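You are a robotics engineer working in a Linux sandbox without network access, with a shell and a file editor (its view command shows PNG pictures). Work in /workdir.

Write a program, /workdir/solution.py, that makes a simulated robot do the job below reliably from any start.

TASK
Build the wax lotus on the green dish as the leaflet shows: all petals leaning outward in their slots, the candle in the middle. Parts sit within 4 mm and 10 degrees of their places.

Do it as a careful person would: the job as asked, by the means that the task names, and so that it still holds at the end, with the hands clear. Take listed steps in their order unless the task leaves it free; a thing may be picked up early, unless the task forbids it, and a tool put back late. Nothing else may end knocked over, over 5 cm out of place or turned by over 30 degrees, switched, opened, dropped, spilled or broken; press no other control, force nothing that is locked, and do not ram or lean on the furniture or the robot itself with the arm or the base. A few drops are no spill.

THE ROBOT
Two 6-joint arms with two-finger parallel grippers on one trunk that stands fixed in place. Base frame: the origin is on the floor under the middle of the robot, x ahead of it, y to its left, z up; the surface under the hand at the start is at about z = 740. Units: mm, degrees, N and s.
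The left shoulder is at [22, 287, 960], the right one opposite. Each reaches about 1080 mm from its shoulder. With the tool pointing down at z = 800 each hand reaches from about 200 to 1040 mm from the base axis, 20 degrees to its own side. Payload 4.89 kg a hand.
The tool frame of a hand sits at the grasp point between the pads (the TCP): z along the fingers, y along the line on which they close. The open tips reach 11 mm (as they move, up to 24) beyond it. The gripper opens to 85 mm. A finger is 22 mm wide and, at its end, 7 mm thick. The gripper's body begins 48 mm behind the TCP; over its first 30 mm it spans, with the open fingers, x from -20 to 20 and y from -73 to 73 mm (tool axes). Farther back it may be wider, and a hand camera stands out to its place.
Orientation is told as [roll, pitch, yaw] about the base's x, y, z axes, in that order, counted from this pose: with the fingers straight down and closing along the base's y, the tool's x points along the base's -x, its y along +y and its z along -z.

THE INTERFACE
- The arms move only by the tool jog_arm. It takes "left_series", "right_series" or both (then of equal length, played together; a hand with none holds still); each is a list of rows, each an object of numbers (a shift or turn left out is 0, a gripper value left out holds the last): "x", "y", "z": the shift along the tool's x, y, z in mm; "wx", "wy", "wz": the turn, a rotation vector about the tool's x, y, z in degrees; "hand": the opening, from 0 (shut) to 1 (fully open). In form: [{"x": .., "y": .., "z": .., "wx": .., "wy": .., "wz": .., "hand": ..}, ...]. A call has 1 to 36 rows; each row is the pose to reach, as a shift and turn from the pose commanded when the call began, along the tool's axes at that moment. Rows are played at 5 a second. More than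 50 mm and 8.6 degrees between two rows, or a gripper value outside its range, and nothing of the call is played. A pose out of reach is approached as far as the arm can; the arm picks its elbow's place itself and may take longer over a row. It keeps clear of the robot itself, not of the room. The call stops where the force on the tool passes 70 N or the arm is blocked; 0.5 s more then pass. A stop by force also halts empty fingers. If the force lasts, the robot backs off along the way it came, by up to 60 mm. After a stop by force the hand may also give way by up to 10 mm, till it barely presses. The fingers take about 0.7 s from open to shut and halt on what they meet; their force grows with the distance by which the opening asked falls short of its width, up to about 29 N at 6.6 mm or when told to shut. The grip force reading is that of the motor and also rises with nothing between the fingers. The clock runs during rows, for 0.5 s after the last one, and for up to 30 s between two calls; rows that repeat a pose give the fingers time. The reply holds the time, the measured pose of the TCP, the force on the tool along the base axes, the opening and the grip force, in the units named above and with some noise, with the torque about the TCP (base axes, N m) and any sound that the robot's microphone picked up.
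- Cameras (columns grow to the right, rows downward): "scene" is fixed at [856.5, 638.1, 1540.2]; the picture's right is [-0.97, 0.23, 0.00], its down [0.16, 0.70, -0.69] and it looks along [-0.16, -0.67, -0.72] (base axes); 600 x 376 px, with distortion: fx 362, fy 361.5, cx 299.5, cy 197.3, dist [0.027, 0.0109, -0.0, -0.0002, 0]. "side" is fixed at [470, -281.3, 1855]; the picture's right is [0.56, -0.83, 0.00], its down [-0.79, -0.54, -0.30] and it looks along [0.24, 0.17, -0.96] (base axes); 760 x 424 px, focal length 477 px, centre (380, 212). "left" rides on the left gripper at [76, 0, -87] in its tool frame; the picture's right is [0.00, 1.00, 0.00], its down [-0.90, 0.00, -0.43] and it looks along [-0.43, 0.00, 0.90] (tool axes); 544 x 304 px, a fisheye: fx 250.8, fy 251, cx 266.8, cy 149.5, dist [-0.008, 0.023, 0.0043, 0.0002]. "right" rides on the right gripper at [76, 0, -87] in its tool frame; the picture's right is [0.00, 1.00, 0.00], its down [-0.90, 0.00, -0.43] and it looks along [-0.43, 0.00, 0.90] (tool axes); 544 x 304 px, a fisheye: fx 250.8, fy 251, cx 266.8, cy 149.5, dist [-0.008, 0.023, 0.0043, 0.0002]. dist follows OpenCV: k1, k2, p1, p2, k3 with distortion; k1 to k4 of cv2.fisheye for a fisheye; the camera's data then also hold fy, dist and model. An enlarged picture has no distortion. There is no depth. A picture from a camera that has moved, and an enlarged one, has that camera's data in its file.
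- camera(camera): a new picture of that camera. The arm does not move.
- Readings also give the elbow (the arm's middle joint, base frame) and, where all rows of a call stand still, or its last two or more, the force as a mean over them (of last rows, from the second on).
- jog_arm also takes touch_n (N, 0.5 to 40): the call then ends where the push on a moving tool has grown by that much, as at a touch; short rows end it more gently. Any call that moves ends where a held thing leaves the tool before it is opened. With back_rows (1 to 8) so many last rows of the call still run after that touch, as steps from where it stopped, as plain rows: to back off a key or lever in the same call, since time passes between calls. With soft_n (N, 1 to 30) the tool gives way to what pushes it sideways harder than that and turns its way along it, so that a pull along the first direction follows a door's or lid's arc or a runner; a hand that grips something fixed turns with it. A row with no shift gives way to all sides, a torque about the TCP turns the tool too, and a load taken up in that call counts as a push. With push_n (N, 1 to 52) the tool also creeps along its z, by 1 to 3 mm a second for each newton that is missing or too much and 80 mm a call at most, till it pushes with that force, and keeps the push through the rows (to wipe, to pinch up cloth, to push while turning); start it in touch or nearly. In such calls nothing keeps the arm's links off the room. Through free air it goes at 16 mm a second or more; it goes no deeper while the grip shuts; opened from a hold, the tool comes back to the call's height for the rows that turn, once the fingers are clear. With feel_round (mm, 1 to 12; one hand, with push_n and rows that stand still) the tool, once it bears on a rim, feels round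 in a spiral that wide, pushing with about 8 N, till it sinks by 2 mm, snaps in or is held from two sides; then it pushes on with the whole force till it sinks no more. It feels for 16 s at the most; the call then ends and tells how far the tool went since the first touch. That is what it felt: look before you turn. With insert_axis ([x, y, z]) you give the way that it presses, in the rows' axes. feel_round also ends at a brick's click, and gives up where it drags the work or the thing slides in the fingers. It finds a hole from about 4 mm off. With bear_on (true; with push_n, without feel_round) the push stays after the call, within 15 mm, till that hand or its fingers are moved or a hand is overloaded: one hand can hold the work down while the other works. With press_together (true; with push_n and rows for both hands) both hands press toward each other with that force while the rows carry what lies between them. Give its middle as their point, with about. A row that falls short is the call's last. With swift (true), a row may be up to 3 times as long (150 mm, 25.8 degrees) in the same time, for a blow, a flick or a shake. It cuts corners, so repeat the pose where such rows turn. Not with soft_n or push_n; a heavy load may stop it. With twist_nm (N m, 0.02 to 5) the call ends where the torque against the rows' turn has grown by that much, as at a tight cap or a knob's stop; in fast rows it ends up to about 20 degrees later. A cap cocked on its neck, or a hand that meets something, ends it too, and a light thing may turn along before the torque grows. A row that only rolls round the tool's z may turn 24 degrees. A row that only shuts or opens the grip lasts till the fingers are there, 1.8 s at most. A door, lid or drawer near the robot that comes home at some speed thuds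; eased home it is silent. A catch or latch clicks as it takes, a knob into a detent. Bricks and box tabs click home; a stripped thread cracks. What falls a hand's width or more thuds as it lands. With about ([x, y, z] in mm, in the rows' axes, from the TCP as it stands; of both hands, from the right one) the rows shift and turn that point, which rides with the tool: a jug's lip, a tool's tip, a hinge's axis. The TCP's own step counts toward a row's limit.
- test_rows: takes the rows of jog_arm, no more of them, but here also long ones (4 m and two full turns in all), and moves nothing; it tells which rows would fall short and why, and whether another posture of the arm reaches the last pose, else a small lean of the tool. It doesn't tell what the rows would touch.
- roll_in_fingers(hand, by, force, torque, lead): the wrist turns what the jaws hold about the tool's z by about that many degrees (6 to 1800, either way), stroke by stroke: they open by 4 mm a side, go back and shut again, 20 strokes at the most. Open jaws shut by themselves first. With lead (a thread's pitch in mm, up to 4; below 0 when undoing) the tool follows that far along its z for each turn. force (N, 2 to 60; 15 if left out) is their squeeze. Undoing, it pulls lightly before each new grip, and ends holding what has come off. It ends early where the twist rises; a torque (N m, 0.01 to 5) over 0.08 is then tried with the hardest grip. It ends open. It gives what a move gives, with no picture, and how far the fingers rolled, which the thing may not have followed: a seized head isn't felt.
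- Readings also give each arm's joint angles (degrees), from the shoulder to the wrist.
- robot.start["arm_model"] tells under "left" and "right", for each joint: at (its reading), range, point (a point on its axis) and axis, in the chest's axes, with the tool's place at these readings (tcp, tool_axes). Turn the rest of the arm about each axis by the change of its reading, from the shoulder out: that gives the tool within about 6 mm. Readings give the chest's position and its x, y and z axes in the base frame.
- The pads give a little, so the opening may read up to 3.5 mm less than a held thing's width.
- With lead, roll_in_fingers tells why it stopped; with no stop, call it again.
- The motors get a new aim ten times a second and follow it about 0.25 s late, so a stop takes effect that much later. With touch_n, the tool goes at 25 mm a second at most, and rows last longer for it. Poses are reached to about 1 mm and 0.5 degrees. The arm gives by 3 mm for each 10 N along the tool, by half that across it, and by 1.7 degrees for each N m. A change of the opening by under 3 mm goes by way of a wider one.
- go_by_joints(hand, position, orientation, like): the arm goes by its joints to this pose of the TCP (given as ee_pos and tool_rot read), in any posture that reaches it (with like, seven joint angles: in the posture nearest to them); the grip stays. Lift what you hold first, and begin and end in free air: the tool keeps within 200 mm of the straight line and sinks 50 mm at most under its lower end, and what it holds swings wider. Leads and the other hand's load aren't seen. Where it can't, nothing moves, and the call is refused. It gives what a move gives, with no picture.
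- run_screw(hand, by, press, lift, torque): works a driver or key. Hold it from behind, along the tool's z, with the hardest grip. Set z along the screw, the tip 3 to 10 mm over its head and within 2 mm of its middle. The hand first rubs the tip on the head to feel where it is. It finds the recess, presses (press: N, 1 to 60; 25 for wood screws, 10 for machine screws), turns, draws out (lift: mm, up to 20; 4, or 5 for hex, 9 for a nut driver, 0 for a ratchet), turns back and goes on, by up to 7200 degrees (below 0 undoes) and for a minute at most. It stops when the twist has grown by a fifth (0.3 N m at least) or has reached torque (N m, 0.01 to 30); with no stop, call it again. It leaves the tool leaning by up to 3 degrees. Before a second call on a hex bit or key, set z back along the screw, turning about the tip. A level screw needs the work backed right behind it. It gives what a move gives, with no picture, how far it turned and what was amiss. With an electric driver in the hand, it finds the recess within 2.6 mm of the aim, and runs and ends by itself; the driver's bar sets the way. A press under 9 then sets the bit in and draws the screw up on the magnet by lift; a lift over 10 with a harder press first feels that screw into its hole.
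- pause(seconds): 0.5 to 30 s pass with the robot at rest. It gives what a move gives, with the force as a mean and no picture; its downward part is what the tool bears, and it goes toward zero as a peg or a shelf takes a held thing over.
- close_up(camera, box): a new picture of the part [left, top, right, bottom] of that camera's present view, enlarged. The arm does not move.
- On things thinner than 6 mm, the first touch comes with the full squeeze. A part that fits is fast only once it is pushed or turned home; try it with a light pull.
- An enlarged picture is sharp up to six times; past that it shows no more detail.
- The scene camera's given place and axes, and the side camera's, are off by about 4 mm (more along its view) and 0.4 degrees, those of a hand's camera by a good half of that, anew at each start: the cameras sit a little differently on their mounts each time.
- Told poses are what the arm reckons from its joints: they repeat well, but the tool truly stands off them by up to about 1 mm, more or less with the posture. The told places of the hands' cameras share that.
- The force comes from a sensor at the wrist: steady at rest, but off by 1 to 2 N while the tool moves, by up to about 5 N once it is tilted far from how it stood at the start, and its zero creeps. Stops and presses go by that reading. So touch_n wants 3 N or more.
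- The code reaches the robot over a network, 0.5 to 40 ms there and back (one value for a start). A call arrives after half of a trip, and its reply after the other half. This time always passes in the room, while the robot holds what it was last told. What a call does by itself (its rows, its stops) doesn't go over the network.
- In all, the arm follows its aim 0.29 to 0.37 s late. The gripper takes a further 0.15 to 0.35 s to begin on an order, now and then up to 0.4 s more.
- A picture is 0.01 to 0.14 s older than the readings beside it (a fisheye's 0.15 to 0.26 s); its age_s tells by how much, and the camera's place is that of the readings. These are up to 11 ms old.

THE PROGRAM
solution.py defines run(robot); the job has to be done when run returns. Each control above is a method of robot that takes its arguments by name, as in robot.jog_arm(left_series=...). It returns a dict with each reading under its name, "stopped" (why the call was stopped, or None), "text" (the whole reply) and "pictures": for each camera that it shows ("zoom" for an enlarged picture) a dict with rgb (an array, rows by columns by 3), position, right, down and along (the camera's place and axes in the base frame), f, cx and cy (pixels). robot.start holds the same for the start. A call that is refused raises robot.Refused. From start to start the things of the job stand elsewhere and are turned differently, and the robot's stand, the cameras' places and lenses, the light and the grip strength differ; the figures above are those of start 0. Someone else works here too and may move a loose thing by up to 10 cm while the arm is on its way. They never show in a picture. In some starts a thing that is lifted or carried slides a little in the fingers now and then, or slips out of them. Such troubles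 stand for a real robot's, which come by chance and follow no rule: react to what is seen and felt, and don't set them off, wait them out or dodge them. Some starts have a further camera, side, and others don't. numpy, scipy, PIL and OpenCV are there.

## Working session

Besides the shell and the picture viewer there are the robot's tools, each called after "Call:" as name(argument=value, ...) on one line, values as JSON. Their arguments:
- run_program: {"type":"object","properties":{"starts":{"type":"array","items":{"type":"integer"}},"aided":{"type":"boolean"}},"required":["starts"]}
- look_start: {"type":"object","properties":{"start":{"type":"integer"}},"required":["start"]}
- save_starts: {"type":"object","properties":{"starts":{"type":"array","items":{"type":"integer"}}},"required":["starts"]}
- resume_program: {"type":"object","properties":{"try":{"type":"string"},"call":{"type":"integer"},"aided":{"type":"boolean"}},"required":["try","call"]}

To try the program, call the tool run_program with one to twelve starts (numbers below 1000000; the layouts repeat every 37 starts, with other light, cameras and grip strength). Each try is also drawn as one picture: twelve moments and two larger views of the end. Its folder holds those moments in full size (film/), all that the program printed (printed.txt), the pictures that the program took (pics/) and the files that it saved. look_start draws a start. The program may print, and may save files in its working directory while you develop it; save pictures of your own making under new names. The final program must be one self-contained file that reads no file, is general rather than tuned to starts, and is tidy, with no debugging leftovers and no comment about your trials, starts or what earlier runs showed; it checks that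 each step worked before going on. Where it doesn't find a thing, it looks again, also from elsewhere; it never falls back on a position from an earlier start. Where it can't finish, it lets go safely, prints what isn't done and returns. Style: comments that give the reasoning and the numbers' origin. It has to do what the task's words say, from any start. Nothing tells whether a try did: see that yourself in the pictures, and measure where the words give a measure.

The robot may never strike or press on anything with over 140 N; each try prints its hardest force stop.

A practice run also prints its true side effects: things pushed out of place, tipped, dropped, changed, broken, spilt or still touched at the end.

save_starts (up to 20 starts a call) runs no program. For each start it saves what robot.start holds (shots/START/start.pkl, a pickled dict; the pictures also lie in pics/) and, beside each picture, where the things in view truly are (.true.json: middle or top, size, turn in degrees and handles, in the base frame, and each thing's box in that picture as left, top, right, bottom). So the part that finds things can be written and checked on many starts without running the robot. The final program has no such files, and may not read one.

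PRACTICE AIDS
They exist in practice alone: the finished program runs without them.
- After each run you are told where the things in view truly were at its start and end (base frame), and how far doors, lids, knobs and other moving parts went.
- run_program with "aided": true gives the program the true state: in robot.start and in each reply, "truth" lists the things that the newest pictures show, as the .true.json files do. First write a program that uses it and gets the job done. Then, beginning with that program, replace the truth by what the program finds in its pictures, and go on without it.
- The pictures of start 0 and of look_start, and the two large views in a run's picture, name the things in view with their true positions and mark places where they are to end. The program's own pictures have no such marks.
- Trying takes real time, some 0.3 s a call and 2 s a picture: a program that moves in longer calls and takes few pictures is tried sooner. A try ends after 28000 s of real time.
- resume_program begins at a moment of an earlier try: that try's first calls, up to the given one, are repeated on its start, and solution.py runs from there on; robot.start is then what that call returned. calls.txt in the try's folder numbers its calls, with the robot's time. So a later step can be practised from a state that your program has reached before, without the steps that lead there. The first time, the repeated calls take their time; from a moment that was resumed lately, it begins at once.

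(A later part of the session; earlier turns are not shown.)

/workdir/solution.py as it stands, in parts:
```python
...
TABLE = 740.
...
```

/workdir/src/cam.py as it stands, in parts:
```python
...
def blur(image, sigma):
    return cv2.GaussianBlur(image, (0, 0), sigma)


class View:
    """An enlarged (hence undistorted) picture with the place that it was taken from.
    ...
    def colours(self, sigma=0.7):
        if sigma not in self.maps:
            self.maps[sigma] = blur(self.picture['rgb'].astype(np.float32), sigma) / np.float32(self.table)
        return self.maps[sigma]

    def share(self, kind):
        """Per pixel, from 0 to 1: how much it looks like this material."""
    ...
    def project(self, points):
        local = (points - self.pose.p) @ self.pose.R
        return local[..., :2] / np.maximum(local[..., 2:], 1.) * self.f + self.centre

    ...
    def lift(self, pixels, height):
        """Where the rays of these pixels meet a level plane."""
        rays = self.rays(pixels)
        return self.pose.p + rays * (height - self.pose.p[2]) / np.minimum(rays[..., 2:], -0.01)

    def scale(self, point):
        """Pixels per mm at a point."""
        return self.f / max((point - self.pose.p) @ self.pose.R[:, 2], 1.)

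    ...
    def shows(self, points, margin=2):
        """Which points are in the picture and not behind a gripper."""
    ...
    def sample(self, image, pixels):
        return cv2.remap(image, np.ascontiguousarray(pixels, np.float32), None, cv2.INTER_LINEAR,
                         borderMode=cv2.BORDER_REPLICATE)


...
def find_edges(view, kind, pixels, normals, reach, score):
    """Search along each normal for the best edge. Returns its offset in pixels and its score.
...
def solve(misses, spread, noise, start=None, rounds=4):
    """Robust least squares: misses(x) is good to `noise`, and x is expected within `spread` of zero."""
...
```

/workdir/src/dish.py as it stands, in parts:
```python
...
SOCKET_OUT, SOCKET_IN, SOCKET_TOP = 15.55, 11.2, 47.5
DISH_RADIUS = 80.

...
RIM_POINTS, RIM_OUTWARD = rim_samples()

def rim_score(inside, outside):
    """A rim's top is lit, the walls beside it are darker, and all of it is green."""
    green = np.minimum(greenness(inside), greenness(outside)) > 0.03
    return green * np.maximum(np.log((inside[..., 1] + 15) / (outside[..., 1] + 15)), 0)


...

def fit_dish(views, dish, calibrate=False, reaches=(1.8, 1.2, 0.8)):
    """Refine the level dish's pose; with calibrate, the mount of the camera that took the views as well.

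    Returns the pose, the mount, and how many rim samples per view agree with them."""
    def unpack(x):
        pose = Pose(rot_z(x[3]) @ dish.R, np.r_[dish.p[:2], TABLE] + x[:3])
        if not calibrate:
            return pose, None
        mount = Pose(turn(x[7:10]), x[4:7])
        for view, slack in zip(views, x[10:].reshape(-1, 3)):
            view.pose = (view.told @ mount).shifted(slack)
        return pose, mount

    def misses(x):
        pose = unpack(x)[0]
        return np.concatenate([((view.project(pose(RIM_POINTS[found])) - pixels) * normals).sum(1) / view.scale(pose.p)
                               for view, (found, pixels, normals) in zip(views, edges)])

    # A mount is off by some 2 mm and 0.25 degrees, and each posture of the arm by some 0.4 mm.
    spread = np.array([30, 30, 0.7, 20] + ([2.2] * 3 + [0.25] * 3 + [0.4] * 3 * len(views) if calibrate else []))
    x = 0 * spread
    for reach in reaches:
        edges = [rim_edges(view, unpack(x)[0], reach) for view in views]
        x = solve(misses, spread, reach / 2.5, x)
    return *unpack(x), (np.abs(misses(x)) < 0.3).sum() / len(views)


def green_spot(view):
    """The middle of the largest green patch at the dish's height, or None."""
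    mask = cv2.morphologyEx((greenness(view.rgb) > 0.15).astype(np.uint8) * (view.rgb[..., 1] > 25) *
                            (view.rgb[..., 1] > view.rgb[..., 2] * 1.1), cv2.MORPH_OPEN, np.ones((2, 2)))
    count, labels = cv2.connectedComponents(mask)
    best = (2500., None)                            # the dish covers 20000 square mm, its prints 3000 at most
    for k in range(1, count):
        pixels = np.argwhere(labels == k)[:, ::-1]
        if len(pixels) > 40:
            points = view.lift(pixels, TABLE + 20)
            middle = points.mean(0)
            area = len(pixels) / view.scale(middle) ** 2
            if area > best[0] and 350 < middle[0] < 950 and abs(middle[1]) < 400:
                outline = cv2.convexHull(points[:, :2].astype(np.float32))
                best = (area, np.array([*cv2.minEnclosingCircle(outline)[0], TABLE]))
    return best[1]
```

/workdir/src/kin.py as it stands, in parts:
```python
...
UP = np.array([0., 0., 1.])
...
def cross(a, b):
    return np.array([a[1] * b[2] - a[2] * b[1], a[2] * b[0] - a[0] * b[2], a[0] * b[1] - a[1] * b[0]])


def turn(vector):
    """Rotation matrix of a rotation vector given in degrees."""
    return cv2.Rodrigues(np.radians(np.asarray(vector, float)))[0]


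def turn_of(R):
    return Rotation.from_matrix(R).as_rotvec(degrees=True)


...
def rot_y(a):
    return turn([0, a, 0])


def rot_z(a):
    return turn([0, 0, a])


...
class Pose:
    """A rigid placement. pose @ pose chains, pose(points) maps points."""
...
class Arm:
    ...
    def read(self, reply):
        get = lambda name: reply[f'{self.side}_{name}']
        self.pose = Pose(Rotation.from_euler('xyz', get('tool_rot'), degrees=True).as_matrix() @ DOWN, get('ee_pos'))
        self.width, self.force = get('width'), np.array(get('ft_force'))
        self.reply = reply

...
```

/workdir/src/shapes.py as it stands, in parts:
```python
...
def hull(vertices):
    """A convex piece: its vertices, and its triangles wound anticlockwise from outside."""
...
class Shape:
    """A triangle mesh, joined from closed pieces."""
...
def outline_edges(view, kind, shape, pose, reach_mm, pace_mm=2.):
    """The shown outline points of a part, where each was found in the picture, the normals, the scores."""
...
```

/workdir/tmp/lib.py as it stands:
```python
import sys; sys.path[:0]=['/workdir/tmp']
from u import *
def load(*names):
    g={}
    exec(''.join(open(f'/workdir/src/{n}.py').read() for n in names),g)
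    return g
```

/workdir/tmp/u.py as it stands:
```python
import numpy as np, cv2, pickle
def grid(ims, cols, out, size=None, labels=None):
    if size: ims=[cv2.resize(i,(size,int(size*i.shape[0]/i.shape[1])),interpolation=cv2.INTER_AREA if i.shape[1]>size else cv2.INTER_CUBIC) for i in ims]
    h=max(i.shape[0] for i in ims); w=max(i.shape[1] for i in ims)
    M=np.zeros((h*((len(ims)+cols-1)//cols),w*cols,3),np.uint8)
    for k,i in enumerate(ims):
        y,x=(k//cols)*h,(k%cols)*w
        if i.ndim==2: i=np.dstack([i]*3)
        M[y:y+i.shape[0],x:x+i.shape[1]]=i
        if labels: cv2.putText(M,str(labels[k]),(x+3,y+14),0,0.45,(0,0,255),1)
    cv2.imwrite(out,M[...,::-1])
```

View /workdir/tmp/o.png

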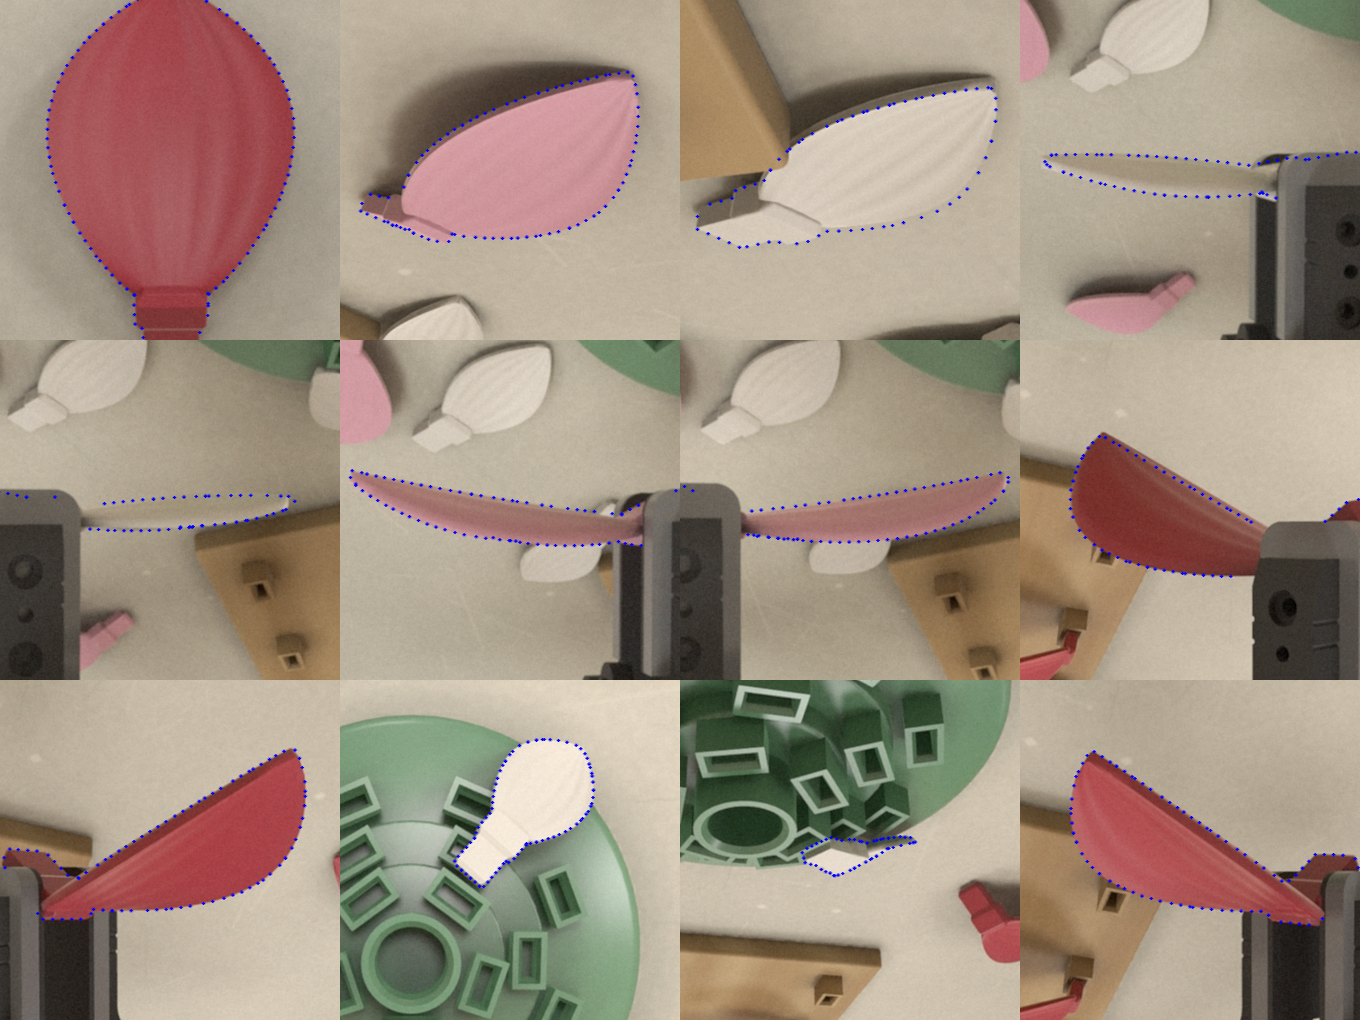

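```bash
cd /workdir
cat > tmp/t.py <<'EOF'
from lib import *
globals().update(load('head','kin','hand','cam','shapes'))
np.set_printoptions(suppress=True,linewidth=200)
L=pickle.load(open('runs/011_start0/log.pkl','rb'))
M=Pose(turn([.1,.05,-.2]),[0,2.1,-3.7])
V=[View(L[i][2],[160,149,131],M,[(Pose(L[i][3],L[i][4]),85)]) for i in range(8,20)]
def lathe(prof,n=24): return np.array([[r*math.cos(a),r*math.sin(a),z] for r,z in prof for a in np.arange(n)*2*np.pi/n])
def fit(kind,prof,q,c,views,reaches):
    S=Shape(hull(lathe(prof(q),48)));x=np.r_[c,q]
    for reach in reaches:
        S=Shape(hull(lathe(prof(x[2:]),48)));P=Pose(p=[x[0],x[1],740]);E=[]
        for v in views:
            pts,pix,n,sc=outline_edges(v,kind,S,P,reach,1.5);e,t=S.last;ok=sc>.05;E.append((e[ok],t[ok],pix[ok],n[ok]))
        def res(d):
            y=x+d;W=lathe(prof(y[2:]),48)+[y[0],y[1],740]
            return np.concatenate([((v.project(W[e[:,1]]*(1-t)+W[e[:,0]]*t)-pix)*n).sum(1)/v.scale(P.p) for v,(e,t,pix,n) in zip(views,E)])
        d=solve(res,np.ones(len(x))*3,reach/3);x=x+d
    print(kind,x.round(2),np.median(abs(res(0*d))).round(2));return x,S,P
x,S,P=fit('candle',lambda q:[(q[0],0),(q[0]+.01,q[1]),(q[2],q[3])],np.array([9.5,80,7,82]),[868,-96],V[8:]+V[1:2]+V[4:5],[8,8,6,4,3,2,1,1,.7])
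ims=[]
def ov(v,kind,S,P):
    img=v.picture['rgb'].copy()
    for p in v.project(P(outline_edges(v,kind,S,P,1,2)[0])): cv2.circle(img,tuple(np.round(p*4).astype(int)),4,(0,0,255),-1,cv2.LINE_AA,2)
    return img
ims+=[ov(v,'candle',S,P) for v in V[9:11]]
x,S,P=fit('green',lambda q:[(q[0],0),(q[1],q[2]),(q[3],q[4])],np.array([76,80,4,55,13.]),[749,-95.4],V[:8],[4,3,2,1,1,.7])
for v in (V[2],V[4]):
    im=ov(v,'green',S,P)
    for r,z in ((47,21),(47,13),(32,29),(32,21)):
        for p in v.project(P(lathe([(r,z)],90))): cv2.circle(im,tuple(np.round(p*4).astype(int)),3,(255,255,0),-1,cv2.LINE_AA,2)
    ims.append(im)
grid(ims,4,'tmp/o.png',size=420)
EOF
python tmp/t.py
```

```text
candle [864.57 -94.75  10.64  85.8    5.45  89.18] 0.29
green [749.26 -95.06  76.    81.61  11.32  55.    13.  ] 0.16
```

View /workdir/tmp/o.png

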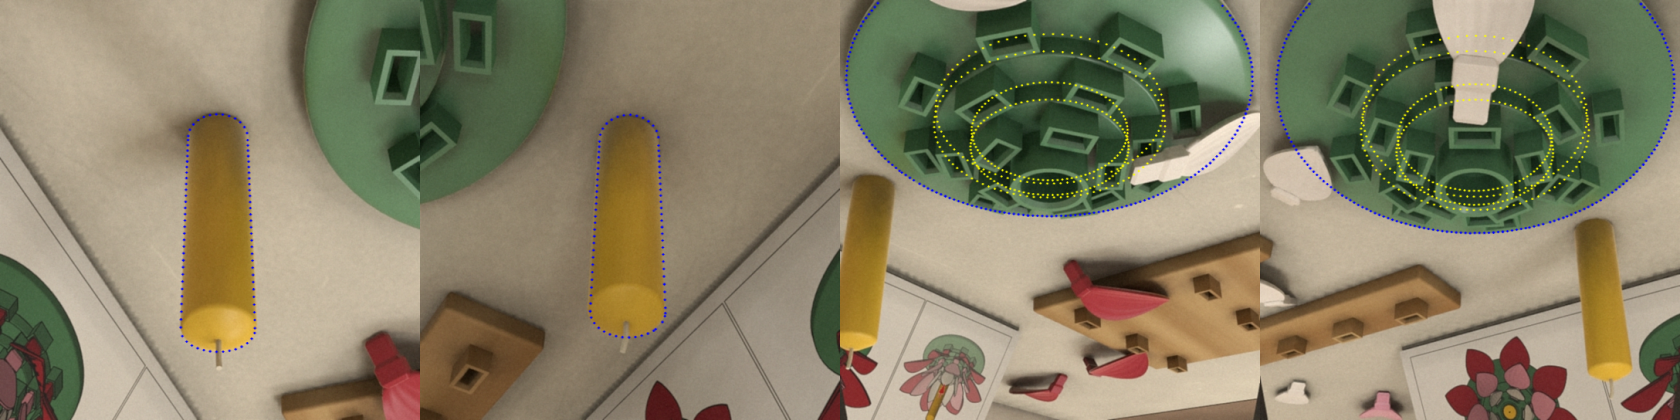

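```bash
cd /workdir
python - <<'EOF'
s=open('src/dish.py').read()
i=s.index("def rim_score");j=s.index("def fit_dish")
s=s[:i]+'''def rim_score(step, inside, outside):
    """A rim's top is lit, and beside it lies a darker, green wall."""
    return np.maximum(step[..., 1], 0) * outside


def rim_edges(view, dish, reach_mm):
    """The rim samples found in a view: their index, where they were found, and the edge's normal."""
    points, outward = dish(RIM_POINTS), RIM_OUTWARD @ dish.R.T
    pixels = view.project(points)
    along = view.project(points + np.cross(outward, UP) * 0.1) - pixels
    normals = along[:, ::-1] * [1, -1] / np.linalg.norm(along, axis=1)[:, None]
    normals *= np.sign(((view.project(points + outward * 0.1) - pixels) * normals).sum(1))[:, None]
    offsets, scores = find_edges(view, 'green', pixels, normals, max(2., reach_mm * view.scale(dish.p)), rim_score)
    found = np.nonzero((scores > 0.025) & view.shows(points, 4))[0]
    return found, (pixels + normals * offsets[:, None])[found], normals[found]


def plan_grid(middle, half_x, half_y, pace, height):
    """Points of a level grid; rows run along y and columns along x."""
    x, y = np.meshgrid(np.arange(-half_x, half_x + .1, pace), np.arange(-half_y, half_y + .1, pace))
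    return np.stack([x + middle[0], y + middle[1], 0 * x + height], -1)


def search_dish(view, near, reach=30):
    """The dish's pose to about 1 mm, by trying all turns of the slots' pattern on a plan view."""
    shade = np.log(view.colours()[..., 1] + 0.1)
    detail = np.tanh(6 * (shade - blur(shade, 2 * view.scale(near)))) * view.share('green')
    heights = np.unique(RIM_POINTS[:, 2])
    plans = [view.sample(detail, view.project(plan_grid(near, 70 + reach, 70 + reach, 1, TABLE + h))) for h in heights]
    best = (-np.inf, None)
    for yaw in np.arange(-180, 180, 1.5):
        total = 0
        for height, plan in zip(heights, plans):
            ring = RIM_POINTS[:, 2] == height
            pattern = np.zeros((141, 141), np.float32)
            for step in (-1, 1):                    # 1 mm onto the rim is light, 1 mm off it dark
                at = np.round((RIM_POINTS[ring] + step * RIM_OUTWARD[ring]) @ rot_z(yaw).T + 70).astype(int)
                np.add.at(pattern, (at[:, 1], at[:, 0]), -step)
            total = total + cv2.matchTemplate(plan, pattern, cv2.TM_CCORR)
        _, score, _, (u, v) = cv2.minMaxLoc(total)
        if score > best[0]:
            best = (score, Pose(rot_z(yaw), [near[0] + u - reach, near[1] + v - reach, TABLE]))
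    return best[1]


'''+s[j:s.index("def green_spot")]+'''def green_spot(view):
    """The middle of the largest green patch at the dish's height, or None."""
    count, labels = cv2.connectedComponents(np.uint8(view.share('green') > 0.7))
    best = (5000., None)                            # the dish covers 20000 square mm, its prints 4000 at most
    for k in np.nonzero(np.bincount(labels.ravel())[1:] > 200)[0] + 1:
        points = view.lift(np.argwhere(labels == k)[:, ::-1], TABLE + 15)
        area = len(points) / view.scale(points.mean(0)) ** 2
        if area > best[0]:
            outline = cv2.convexHull(points[:, :2].astype(np.float32))
            best = (area, np.array([*cv2.minEnclosingCircle(outline)[0], TABLE]))
    return best[1]
'''
s=s.replace("DISH_RADIUS = 80.","DISH_RADIUS = 81.6")
open('src/dish.py','w').write(s)
EOF
cat > tmp/prep.py <<'EOF'
from lib import *
import time
globals().update(load('head','kin','hand','cam','shapes','dish'))
np.set_printoptions(suppress=True,linewidth=200)
out={}
for s in (0,1,3,6,7,9,11,14,16,17,19):
    L=pickle.load(open(f'runs/008_start{s}/log.pkl','rb'));t0=time.time()
    tb={'right':np.median(L[5][2]['rgb'][:330].reshape(-1,3),0),'left':np.median(L[15][2]['rgb'][:330].reshape(-1,3),0)}
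    mk=lambda l,m=Pose():View(l[2],tb[l[1]],m,[(Pose(l[3],l[4]),85)])
    near=green_spot(mk(L[0]));M={};o=[]
    for side,idx in (('right',range(1,5)),('left',range(11,15))):
        V=[mk(L[i]) for i in idx];D=search_dish(V[0],near)
        D,M[side],n=fit_dish(V,D,True,(3,2,1.2,.8))
        o.append(f'{D.p.round(1)} {turn_of(D.R)[2]:.1f} {M[side].p.round(1)} {turn_of(M[side].R).round(2)} {n:.0f}')
    print(s,*o,round(time.time()-t0,1),sep=' | ')
    out[s]=(tb,{k:(m.R,m.p) for k,m in M.items()},(D.R,D.p))
pickle.dump(out,open('tmp/cal.pkl','wb'))
EOF
python tmp/prep.py
```

```text
0 | [749.2 -95.  739.6] -0.0 [ 0.9  2.  -3.1] [ 0.16 -0.14 -0.06] 462 | [750.  -93.5 740.4] -0.0 [ 0.1 -0.7  2.6] [ 0.01  0.02 -0.05] 443 | 9.2
1 | [751.3 -44.2 740. ] -0.1 [ 2.7  1.2 -2.1] [0.18 0.05 0.17] 468 | [751.2 -45.7 739.9] -0.1 [ 0.4 -0.2 -1.5] [-0.06 -0.23 -0.15] 455 | 6.2
3 | [752.1 -44.7 740.3] 0.0 [ 0.2 -0.7  2.9] [-0.05  0.19  0.22] 467 | [751.6 -47.4 740.4] 0.0 [ 0.4 -0.2  3.9] [0.02 0.06 0.13] 456 | 6.8
6 | [749.    5.8 739.9] -0.1 [-1.1 -0.6 -0.8] [-0.14  0.14  0.16] 462 | [752.    5.8 740.6] 0.0 [-0.3  0.8  4.1] [ 0.05 -0.03  0.06] 457 | 6.7
7 | [749.3   4.6 739.8] -0.0 [ 2.1  0.3 -2.4] [ 0.13 -0.01 -0.04] 468 | [749.4   6.3 740.3] 0.1 [2.4 0.5 0.6] [ 0.08 -0.04  0.08] 459 | 6.4
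9 | [701.2 -46.3 739.9] -0.1 [2.  2.6 1.5] [ 0.09 -0.04  0.16] 431 | [700.1 -45.9 740.6] -0.1 [0.9 1.6 0.2] [-0.03  0.13  0.02] 460 | 7.7
11 | [750.9   6.5 740. ] 0.0 [ 0.1 -0.2 -0.6] [-0.17  0.06 -0.02] 463 | [751.4   3.9 739.8] -0.0 [-0.1  0.7 -4.9] [-0.06  0.15 -0.16] 461 | 7.8
14 | [650.6   3.2 740.2] -0.2 [-0.1 -1.   1.2] [ 0.1  -0.13  0.11] 461 | [650.6   3.9 740.1] -0.2 [ 0.1 -0.9  0.5] [0.32 0.   0.11] 279 | 6.7
16 | [599.8 -43.7 740.2] -0.2 [-1.7 -0.9 -2.5] [ 0.11  0.24 -0.01] 464 | [601.  -43.9 740.1] -0.0 [0.7 2.1 2.8] [ 0.07 -0.04  0.19] 459 | 7.7
17 | [749.3   5.9 739.9] -0.2 [-0.6  0.8  1.1] [0.11 0.05 0.08] 465 | [751.2   6.  740.2] 0.0 [ 0.3 -1.8 -1.8] [ 0.06 -0.13  0.07] 454 | 8.6
19 | [751.7 -45.5 739.9] -0.0 [-1.1  2.  -0.3] [0.   0.15 0.16] 462 | [750.3 -45.8 740.1] 0.2 [ 0.3 -2.2 -0.5] [ 0.07 -0.32 -0.02] 453 | 8.5
```

```bash
cd /workdir && cat >> tmp/lib.py <<'EOF'
def survey(g,s):
    L=pickle.load(open(f'/workdir/runs/008_start{s}/log.pkl','rb'));tb,M,D=pickle.load(open('/workdir/tmp/cal.pkl','rb'))[s]
    P=g['Pose'];V=[g['View'](l[2],tb[l[1]],P(*M[l[1]]),[(P(l[3],l[4]),85)]) for l in L]
    return [V[i] for i in (5,6,7,8,9,10,15,16,17,18,19,20)],P(*D),V
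EOF
cat > tmp/t.py <<'EOF'
from lib import *
g=load('head','kin','hand','cam','shapes','dish');globals().update(g)
ims=[]
for s in (0,3,9,14,16):
    V,D,A=survey(g,s);G=plan_grid(D.p,480,680,2,746)
    S=[]
    for v in V:
        px=v.project(G);c=v.sample(v.colours(),px);ok=v.shows(G.reshape(-1,3)).reshape(G.shape[:2]);c[~ok]=np.nan;S.append(c)
    m=np.nan_to_num(np.nanmedian(S,0));ims.append(np.clip(m*[170,165,155],0,255).astype(np.uint8)[::-1])
    if s==14: extra=np.vstack([cv2.resize(A[i].picture['rgb'],(240,240)) for i in (11,12)]),np.vstack([cv2.resize(A[i].picture['rgb'],(240,240)) for i in (13,14)])
ims.append(np.hstack(extra))
grid(ims,3,'tmp/o.png')
EOF
python tmp/t.py 2>/dev/null
```

```text
(no output)
```

View /workdir/tmp/o.png

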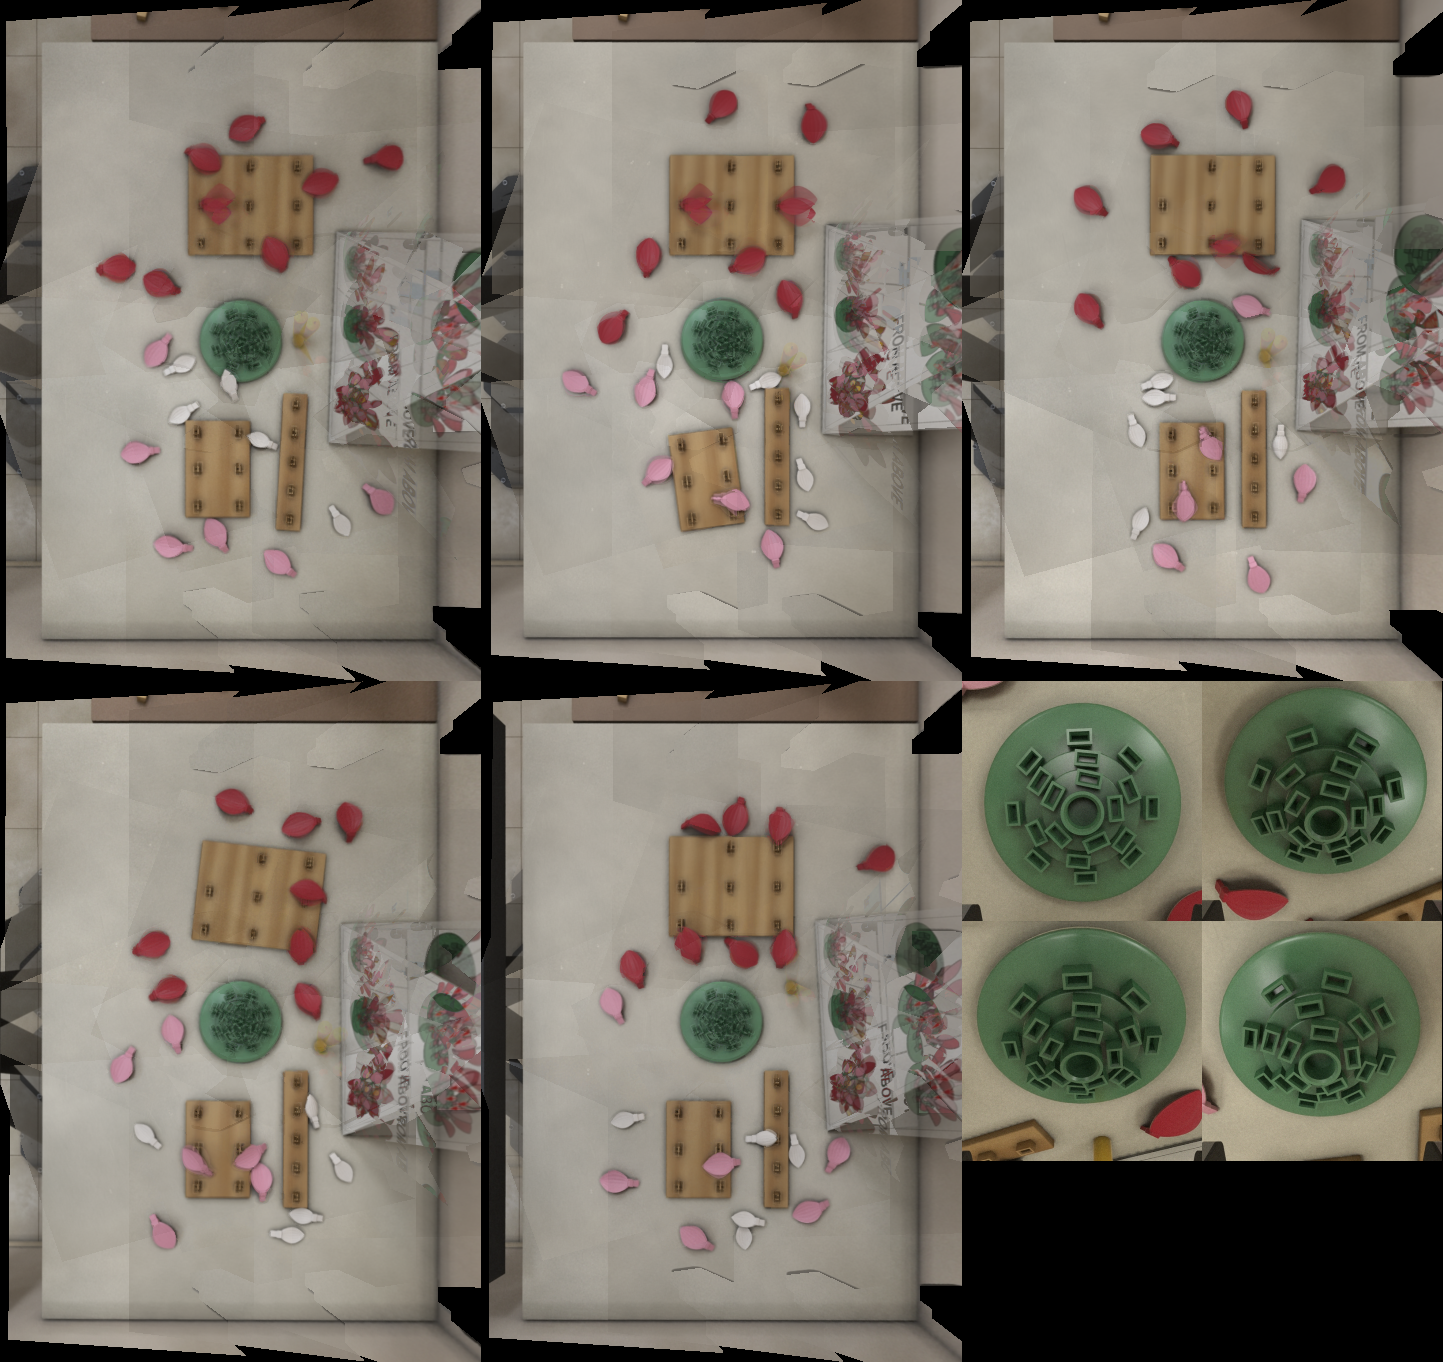

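```bash
cd /workdir && cat > tmp/t.py <<'EOF'
from lib import *
g=load('head','kin','hand','cam','shapes','dish');globals().update(g)
np.set_printoptions(suppress=True,linewidth=200)
V,D,A=survey(g,16)
def mosaic(G,fn):
    S=[]
    for v in V:
        px=v.project(G);c=v.sample(fn(v),px);ok=v.shows(G.reshape(-1,3)).reshape(G.shape[:2]);c[~ok]=np.nan;S.append(c)
    return np.nan_to_num(np.nanmedian(S,0))
ims=[]
for s in (16,9,1):
  V,D,A=survey(g,s)
  G=plan_grid(D.p,200,420,1,752);m=mosaic(G,lambda v:v.share('wood'))
  n,lab,st,c=cv2.connectedComponentsWithStats(np.uint8(m>.5))
  for k in range(1,n):
    if st[k,4]>3000: print(s,[np.round(a,1) for a in cv2.minAreaRect(np.argwhere(lab==k)[:,::-1].astype(np.float32)-np.float32([200,420]))])
V,D,A=survey(g,9)
for h in (764,):
  for c in ((0,270),(30,-260)):
    G=plan_grid(D.p+[*c,0],150,150,.5,h);m=np.clip(mosaic(G,lambda v:v.colours())*[230,225,215],0,255).astype(np.uint8)
    for k in range(0,601,100): m[k,::4]=255;m[::4,k]=255
    ims.append(m)
# leaflet
ims.append(A[7].picture['rgb'])
grid(ims,3,'tmp/o.png')
EOF
python tmp/t.py 2>/dev/null
```

```text
16 [array([ 108.5, -236. ]), array([272.,  51.]), np.float64(90.0)]
16 [array([ -46. , -255.5]), array([130., 193.]), np.float64(0.0)]
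16 [array([ 19.5, 269.5]), array([201., 249.]), np.float64(90.0)]
9 [array([ 102., -238.]), array([272.,  50.]), np.float64(90.0)]
9 [array([ -20.5, -260.5]), array([193., 129.]), np.float64(90.0)]
9 [array([ 19.5, 269.5]), array([199., 249.]), np.float64(90.0)]
1 [array([ -45., -254.]), array([192., 130.]), np.float64(90.0)]
1 [array([ 109.7, -206. ]), array([ 49.9, 214.3]), np.float64(0.4)]
1 [array([ 19. , 269.5]), array([199., 250.]), np.float64(90.0)]
```

View /workdir/tmp/o.png

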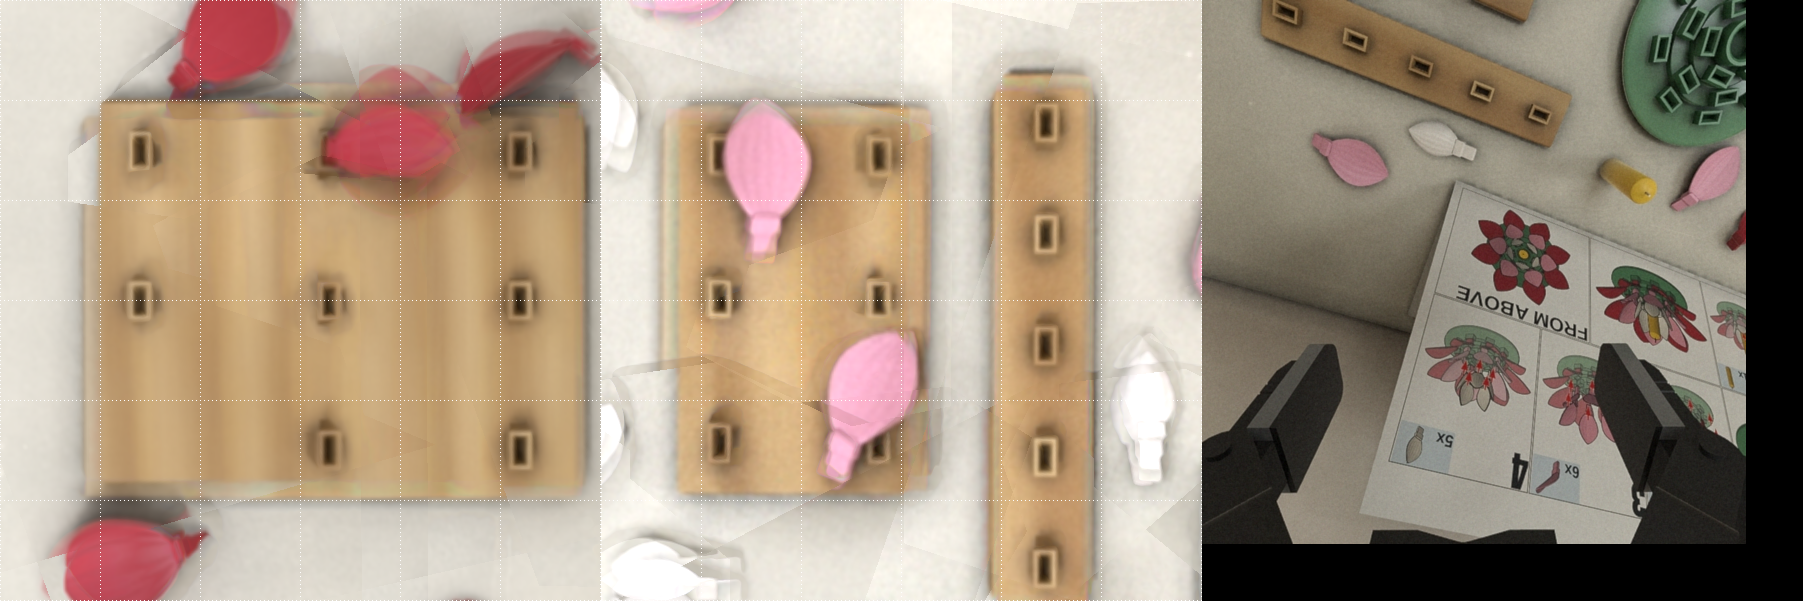

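```bash
cd /workdir && cat > tmp/t.py <<'EOF'
from lib import *
g=load('head','kin','hand','cam','shapes','dish');globals().update(g)
np.set_printoptions(suppress=True,linewidth=200)
import itertools
C=np.array(list(itertools.product((-1,1),repeat=3)),float)
def fit(kind,vf,x,views,reaches,spread,thr=.03):
    for reach in reaches:
        S=Shape(hull(vf(x)));E=[]
        for v in views:
            pts,pix,n,sc=outline_edges(v,kind,S,Pose(),reach,5);e,t=S.last;ok=sc>thr;E.append((e[ok],t[ok],pix[ok],n[ok]))
        def res(d):
            W=vf(x+d)
            return np.concatenate([((v.project(W[e[:,1]]*(1-t)+W[e[:,0]]*t)-pix)*n).sum(1)/v.scale(W.mean(0)) for v,(e,t,pix,n) in zip(views,E)])
        d=solve(res,spread,reach/3);x=x+d
    print(kind,x.round(2),len(res(0*d)),np.median(abs(res(0*d))).round(2));return x
ims=[]
def card(x): return Pose(rot_z(x[2])@rot_y(x[3]),[x[0],x[1],740])((C+[1,0,1])*[1.5,x[4]/2,x[5]/2])
for s,(dx,dy,yaw) in ((9,(190,25,-1)),(0,(183,0,-2)),(14,(203,-15,0))):
    V,D,A=survey(g,s);print(D.p)
    for c,L,W in (((19,270),250,200),((-20,-260),130,193)) if s==9 else ():
        fit('wood',lambda x:Pose(rot_z(x[2]),[x[0],x[1],740])((C+[0,0,1])*x[3:]/2),np.array([D.p[0]+c[0],D.p[1]+c[1],0,L,W,12]),V,[5,3,2,1.5,1,1],np.ones(6)*3)
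    U=[V[i] for i in (1,2,3,7,8,9)]
    for v in U: v.maps['any']=np.full((544,544),.5,np.float32)
    x=fit('any',card,np.array([D.p[0]+dx,D.p[1]+dy,yaw,25,420,297]),U,[10,10,8,6,5,4,3,2,1.5],np.array([5,5,1,3,5,10]))
    for v in U[1],U[4]:
        im=v.picture['rgb'].copy();cv2.polylines(im,[cv2.convexHull(v.project(card(x)).astype(np.int32))],True,(0,0,255),1);ims.append(im)
grid(ims,3,'tmp/o.png',size=440)
EOF
python tmp/t.py
```

```text
[700.07698068 -45.94987165 740.61400268]
wood [719.67 224.58  -0.01 247.43 196.13  11.3 ] 678 0.32
wood [ 678.69 -306.41    0.26  127.79  191.52   10.59] 481 0.41
any [895.14 -18.24  -1.94  26.36 412.91 369.41] 456 0.25
[750.00120873 -93.49274574 740.41098866]
any [936.79 -86.68  -2.21  25.73 421.74 383.9 ] 496 0.37
[650.64970493   3.86572486 740.14017067]
any [855.5  -12.64   0.34  26.15 421.21 296.94] 488 0.37
```

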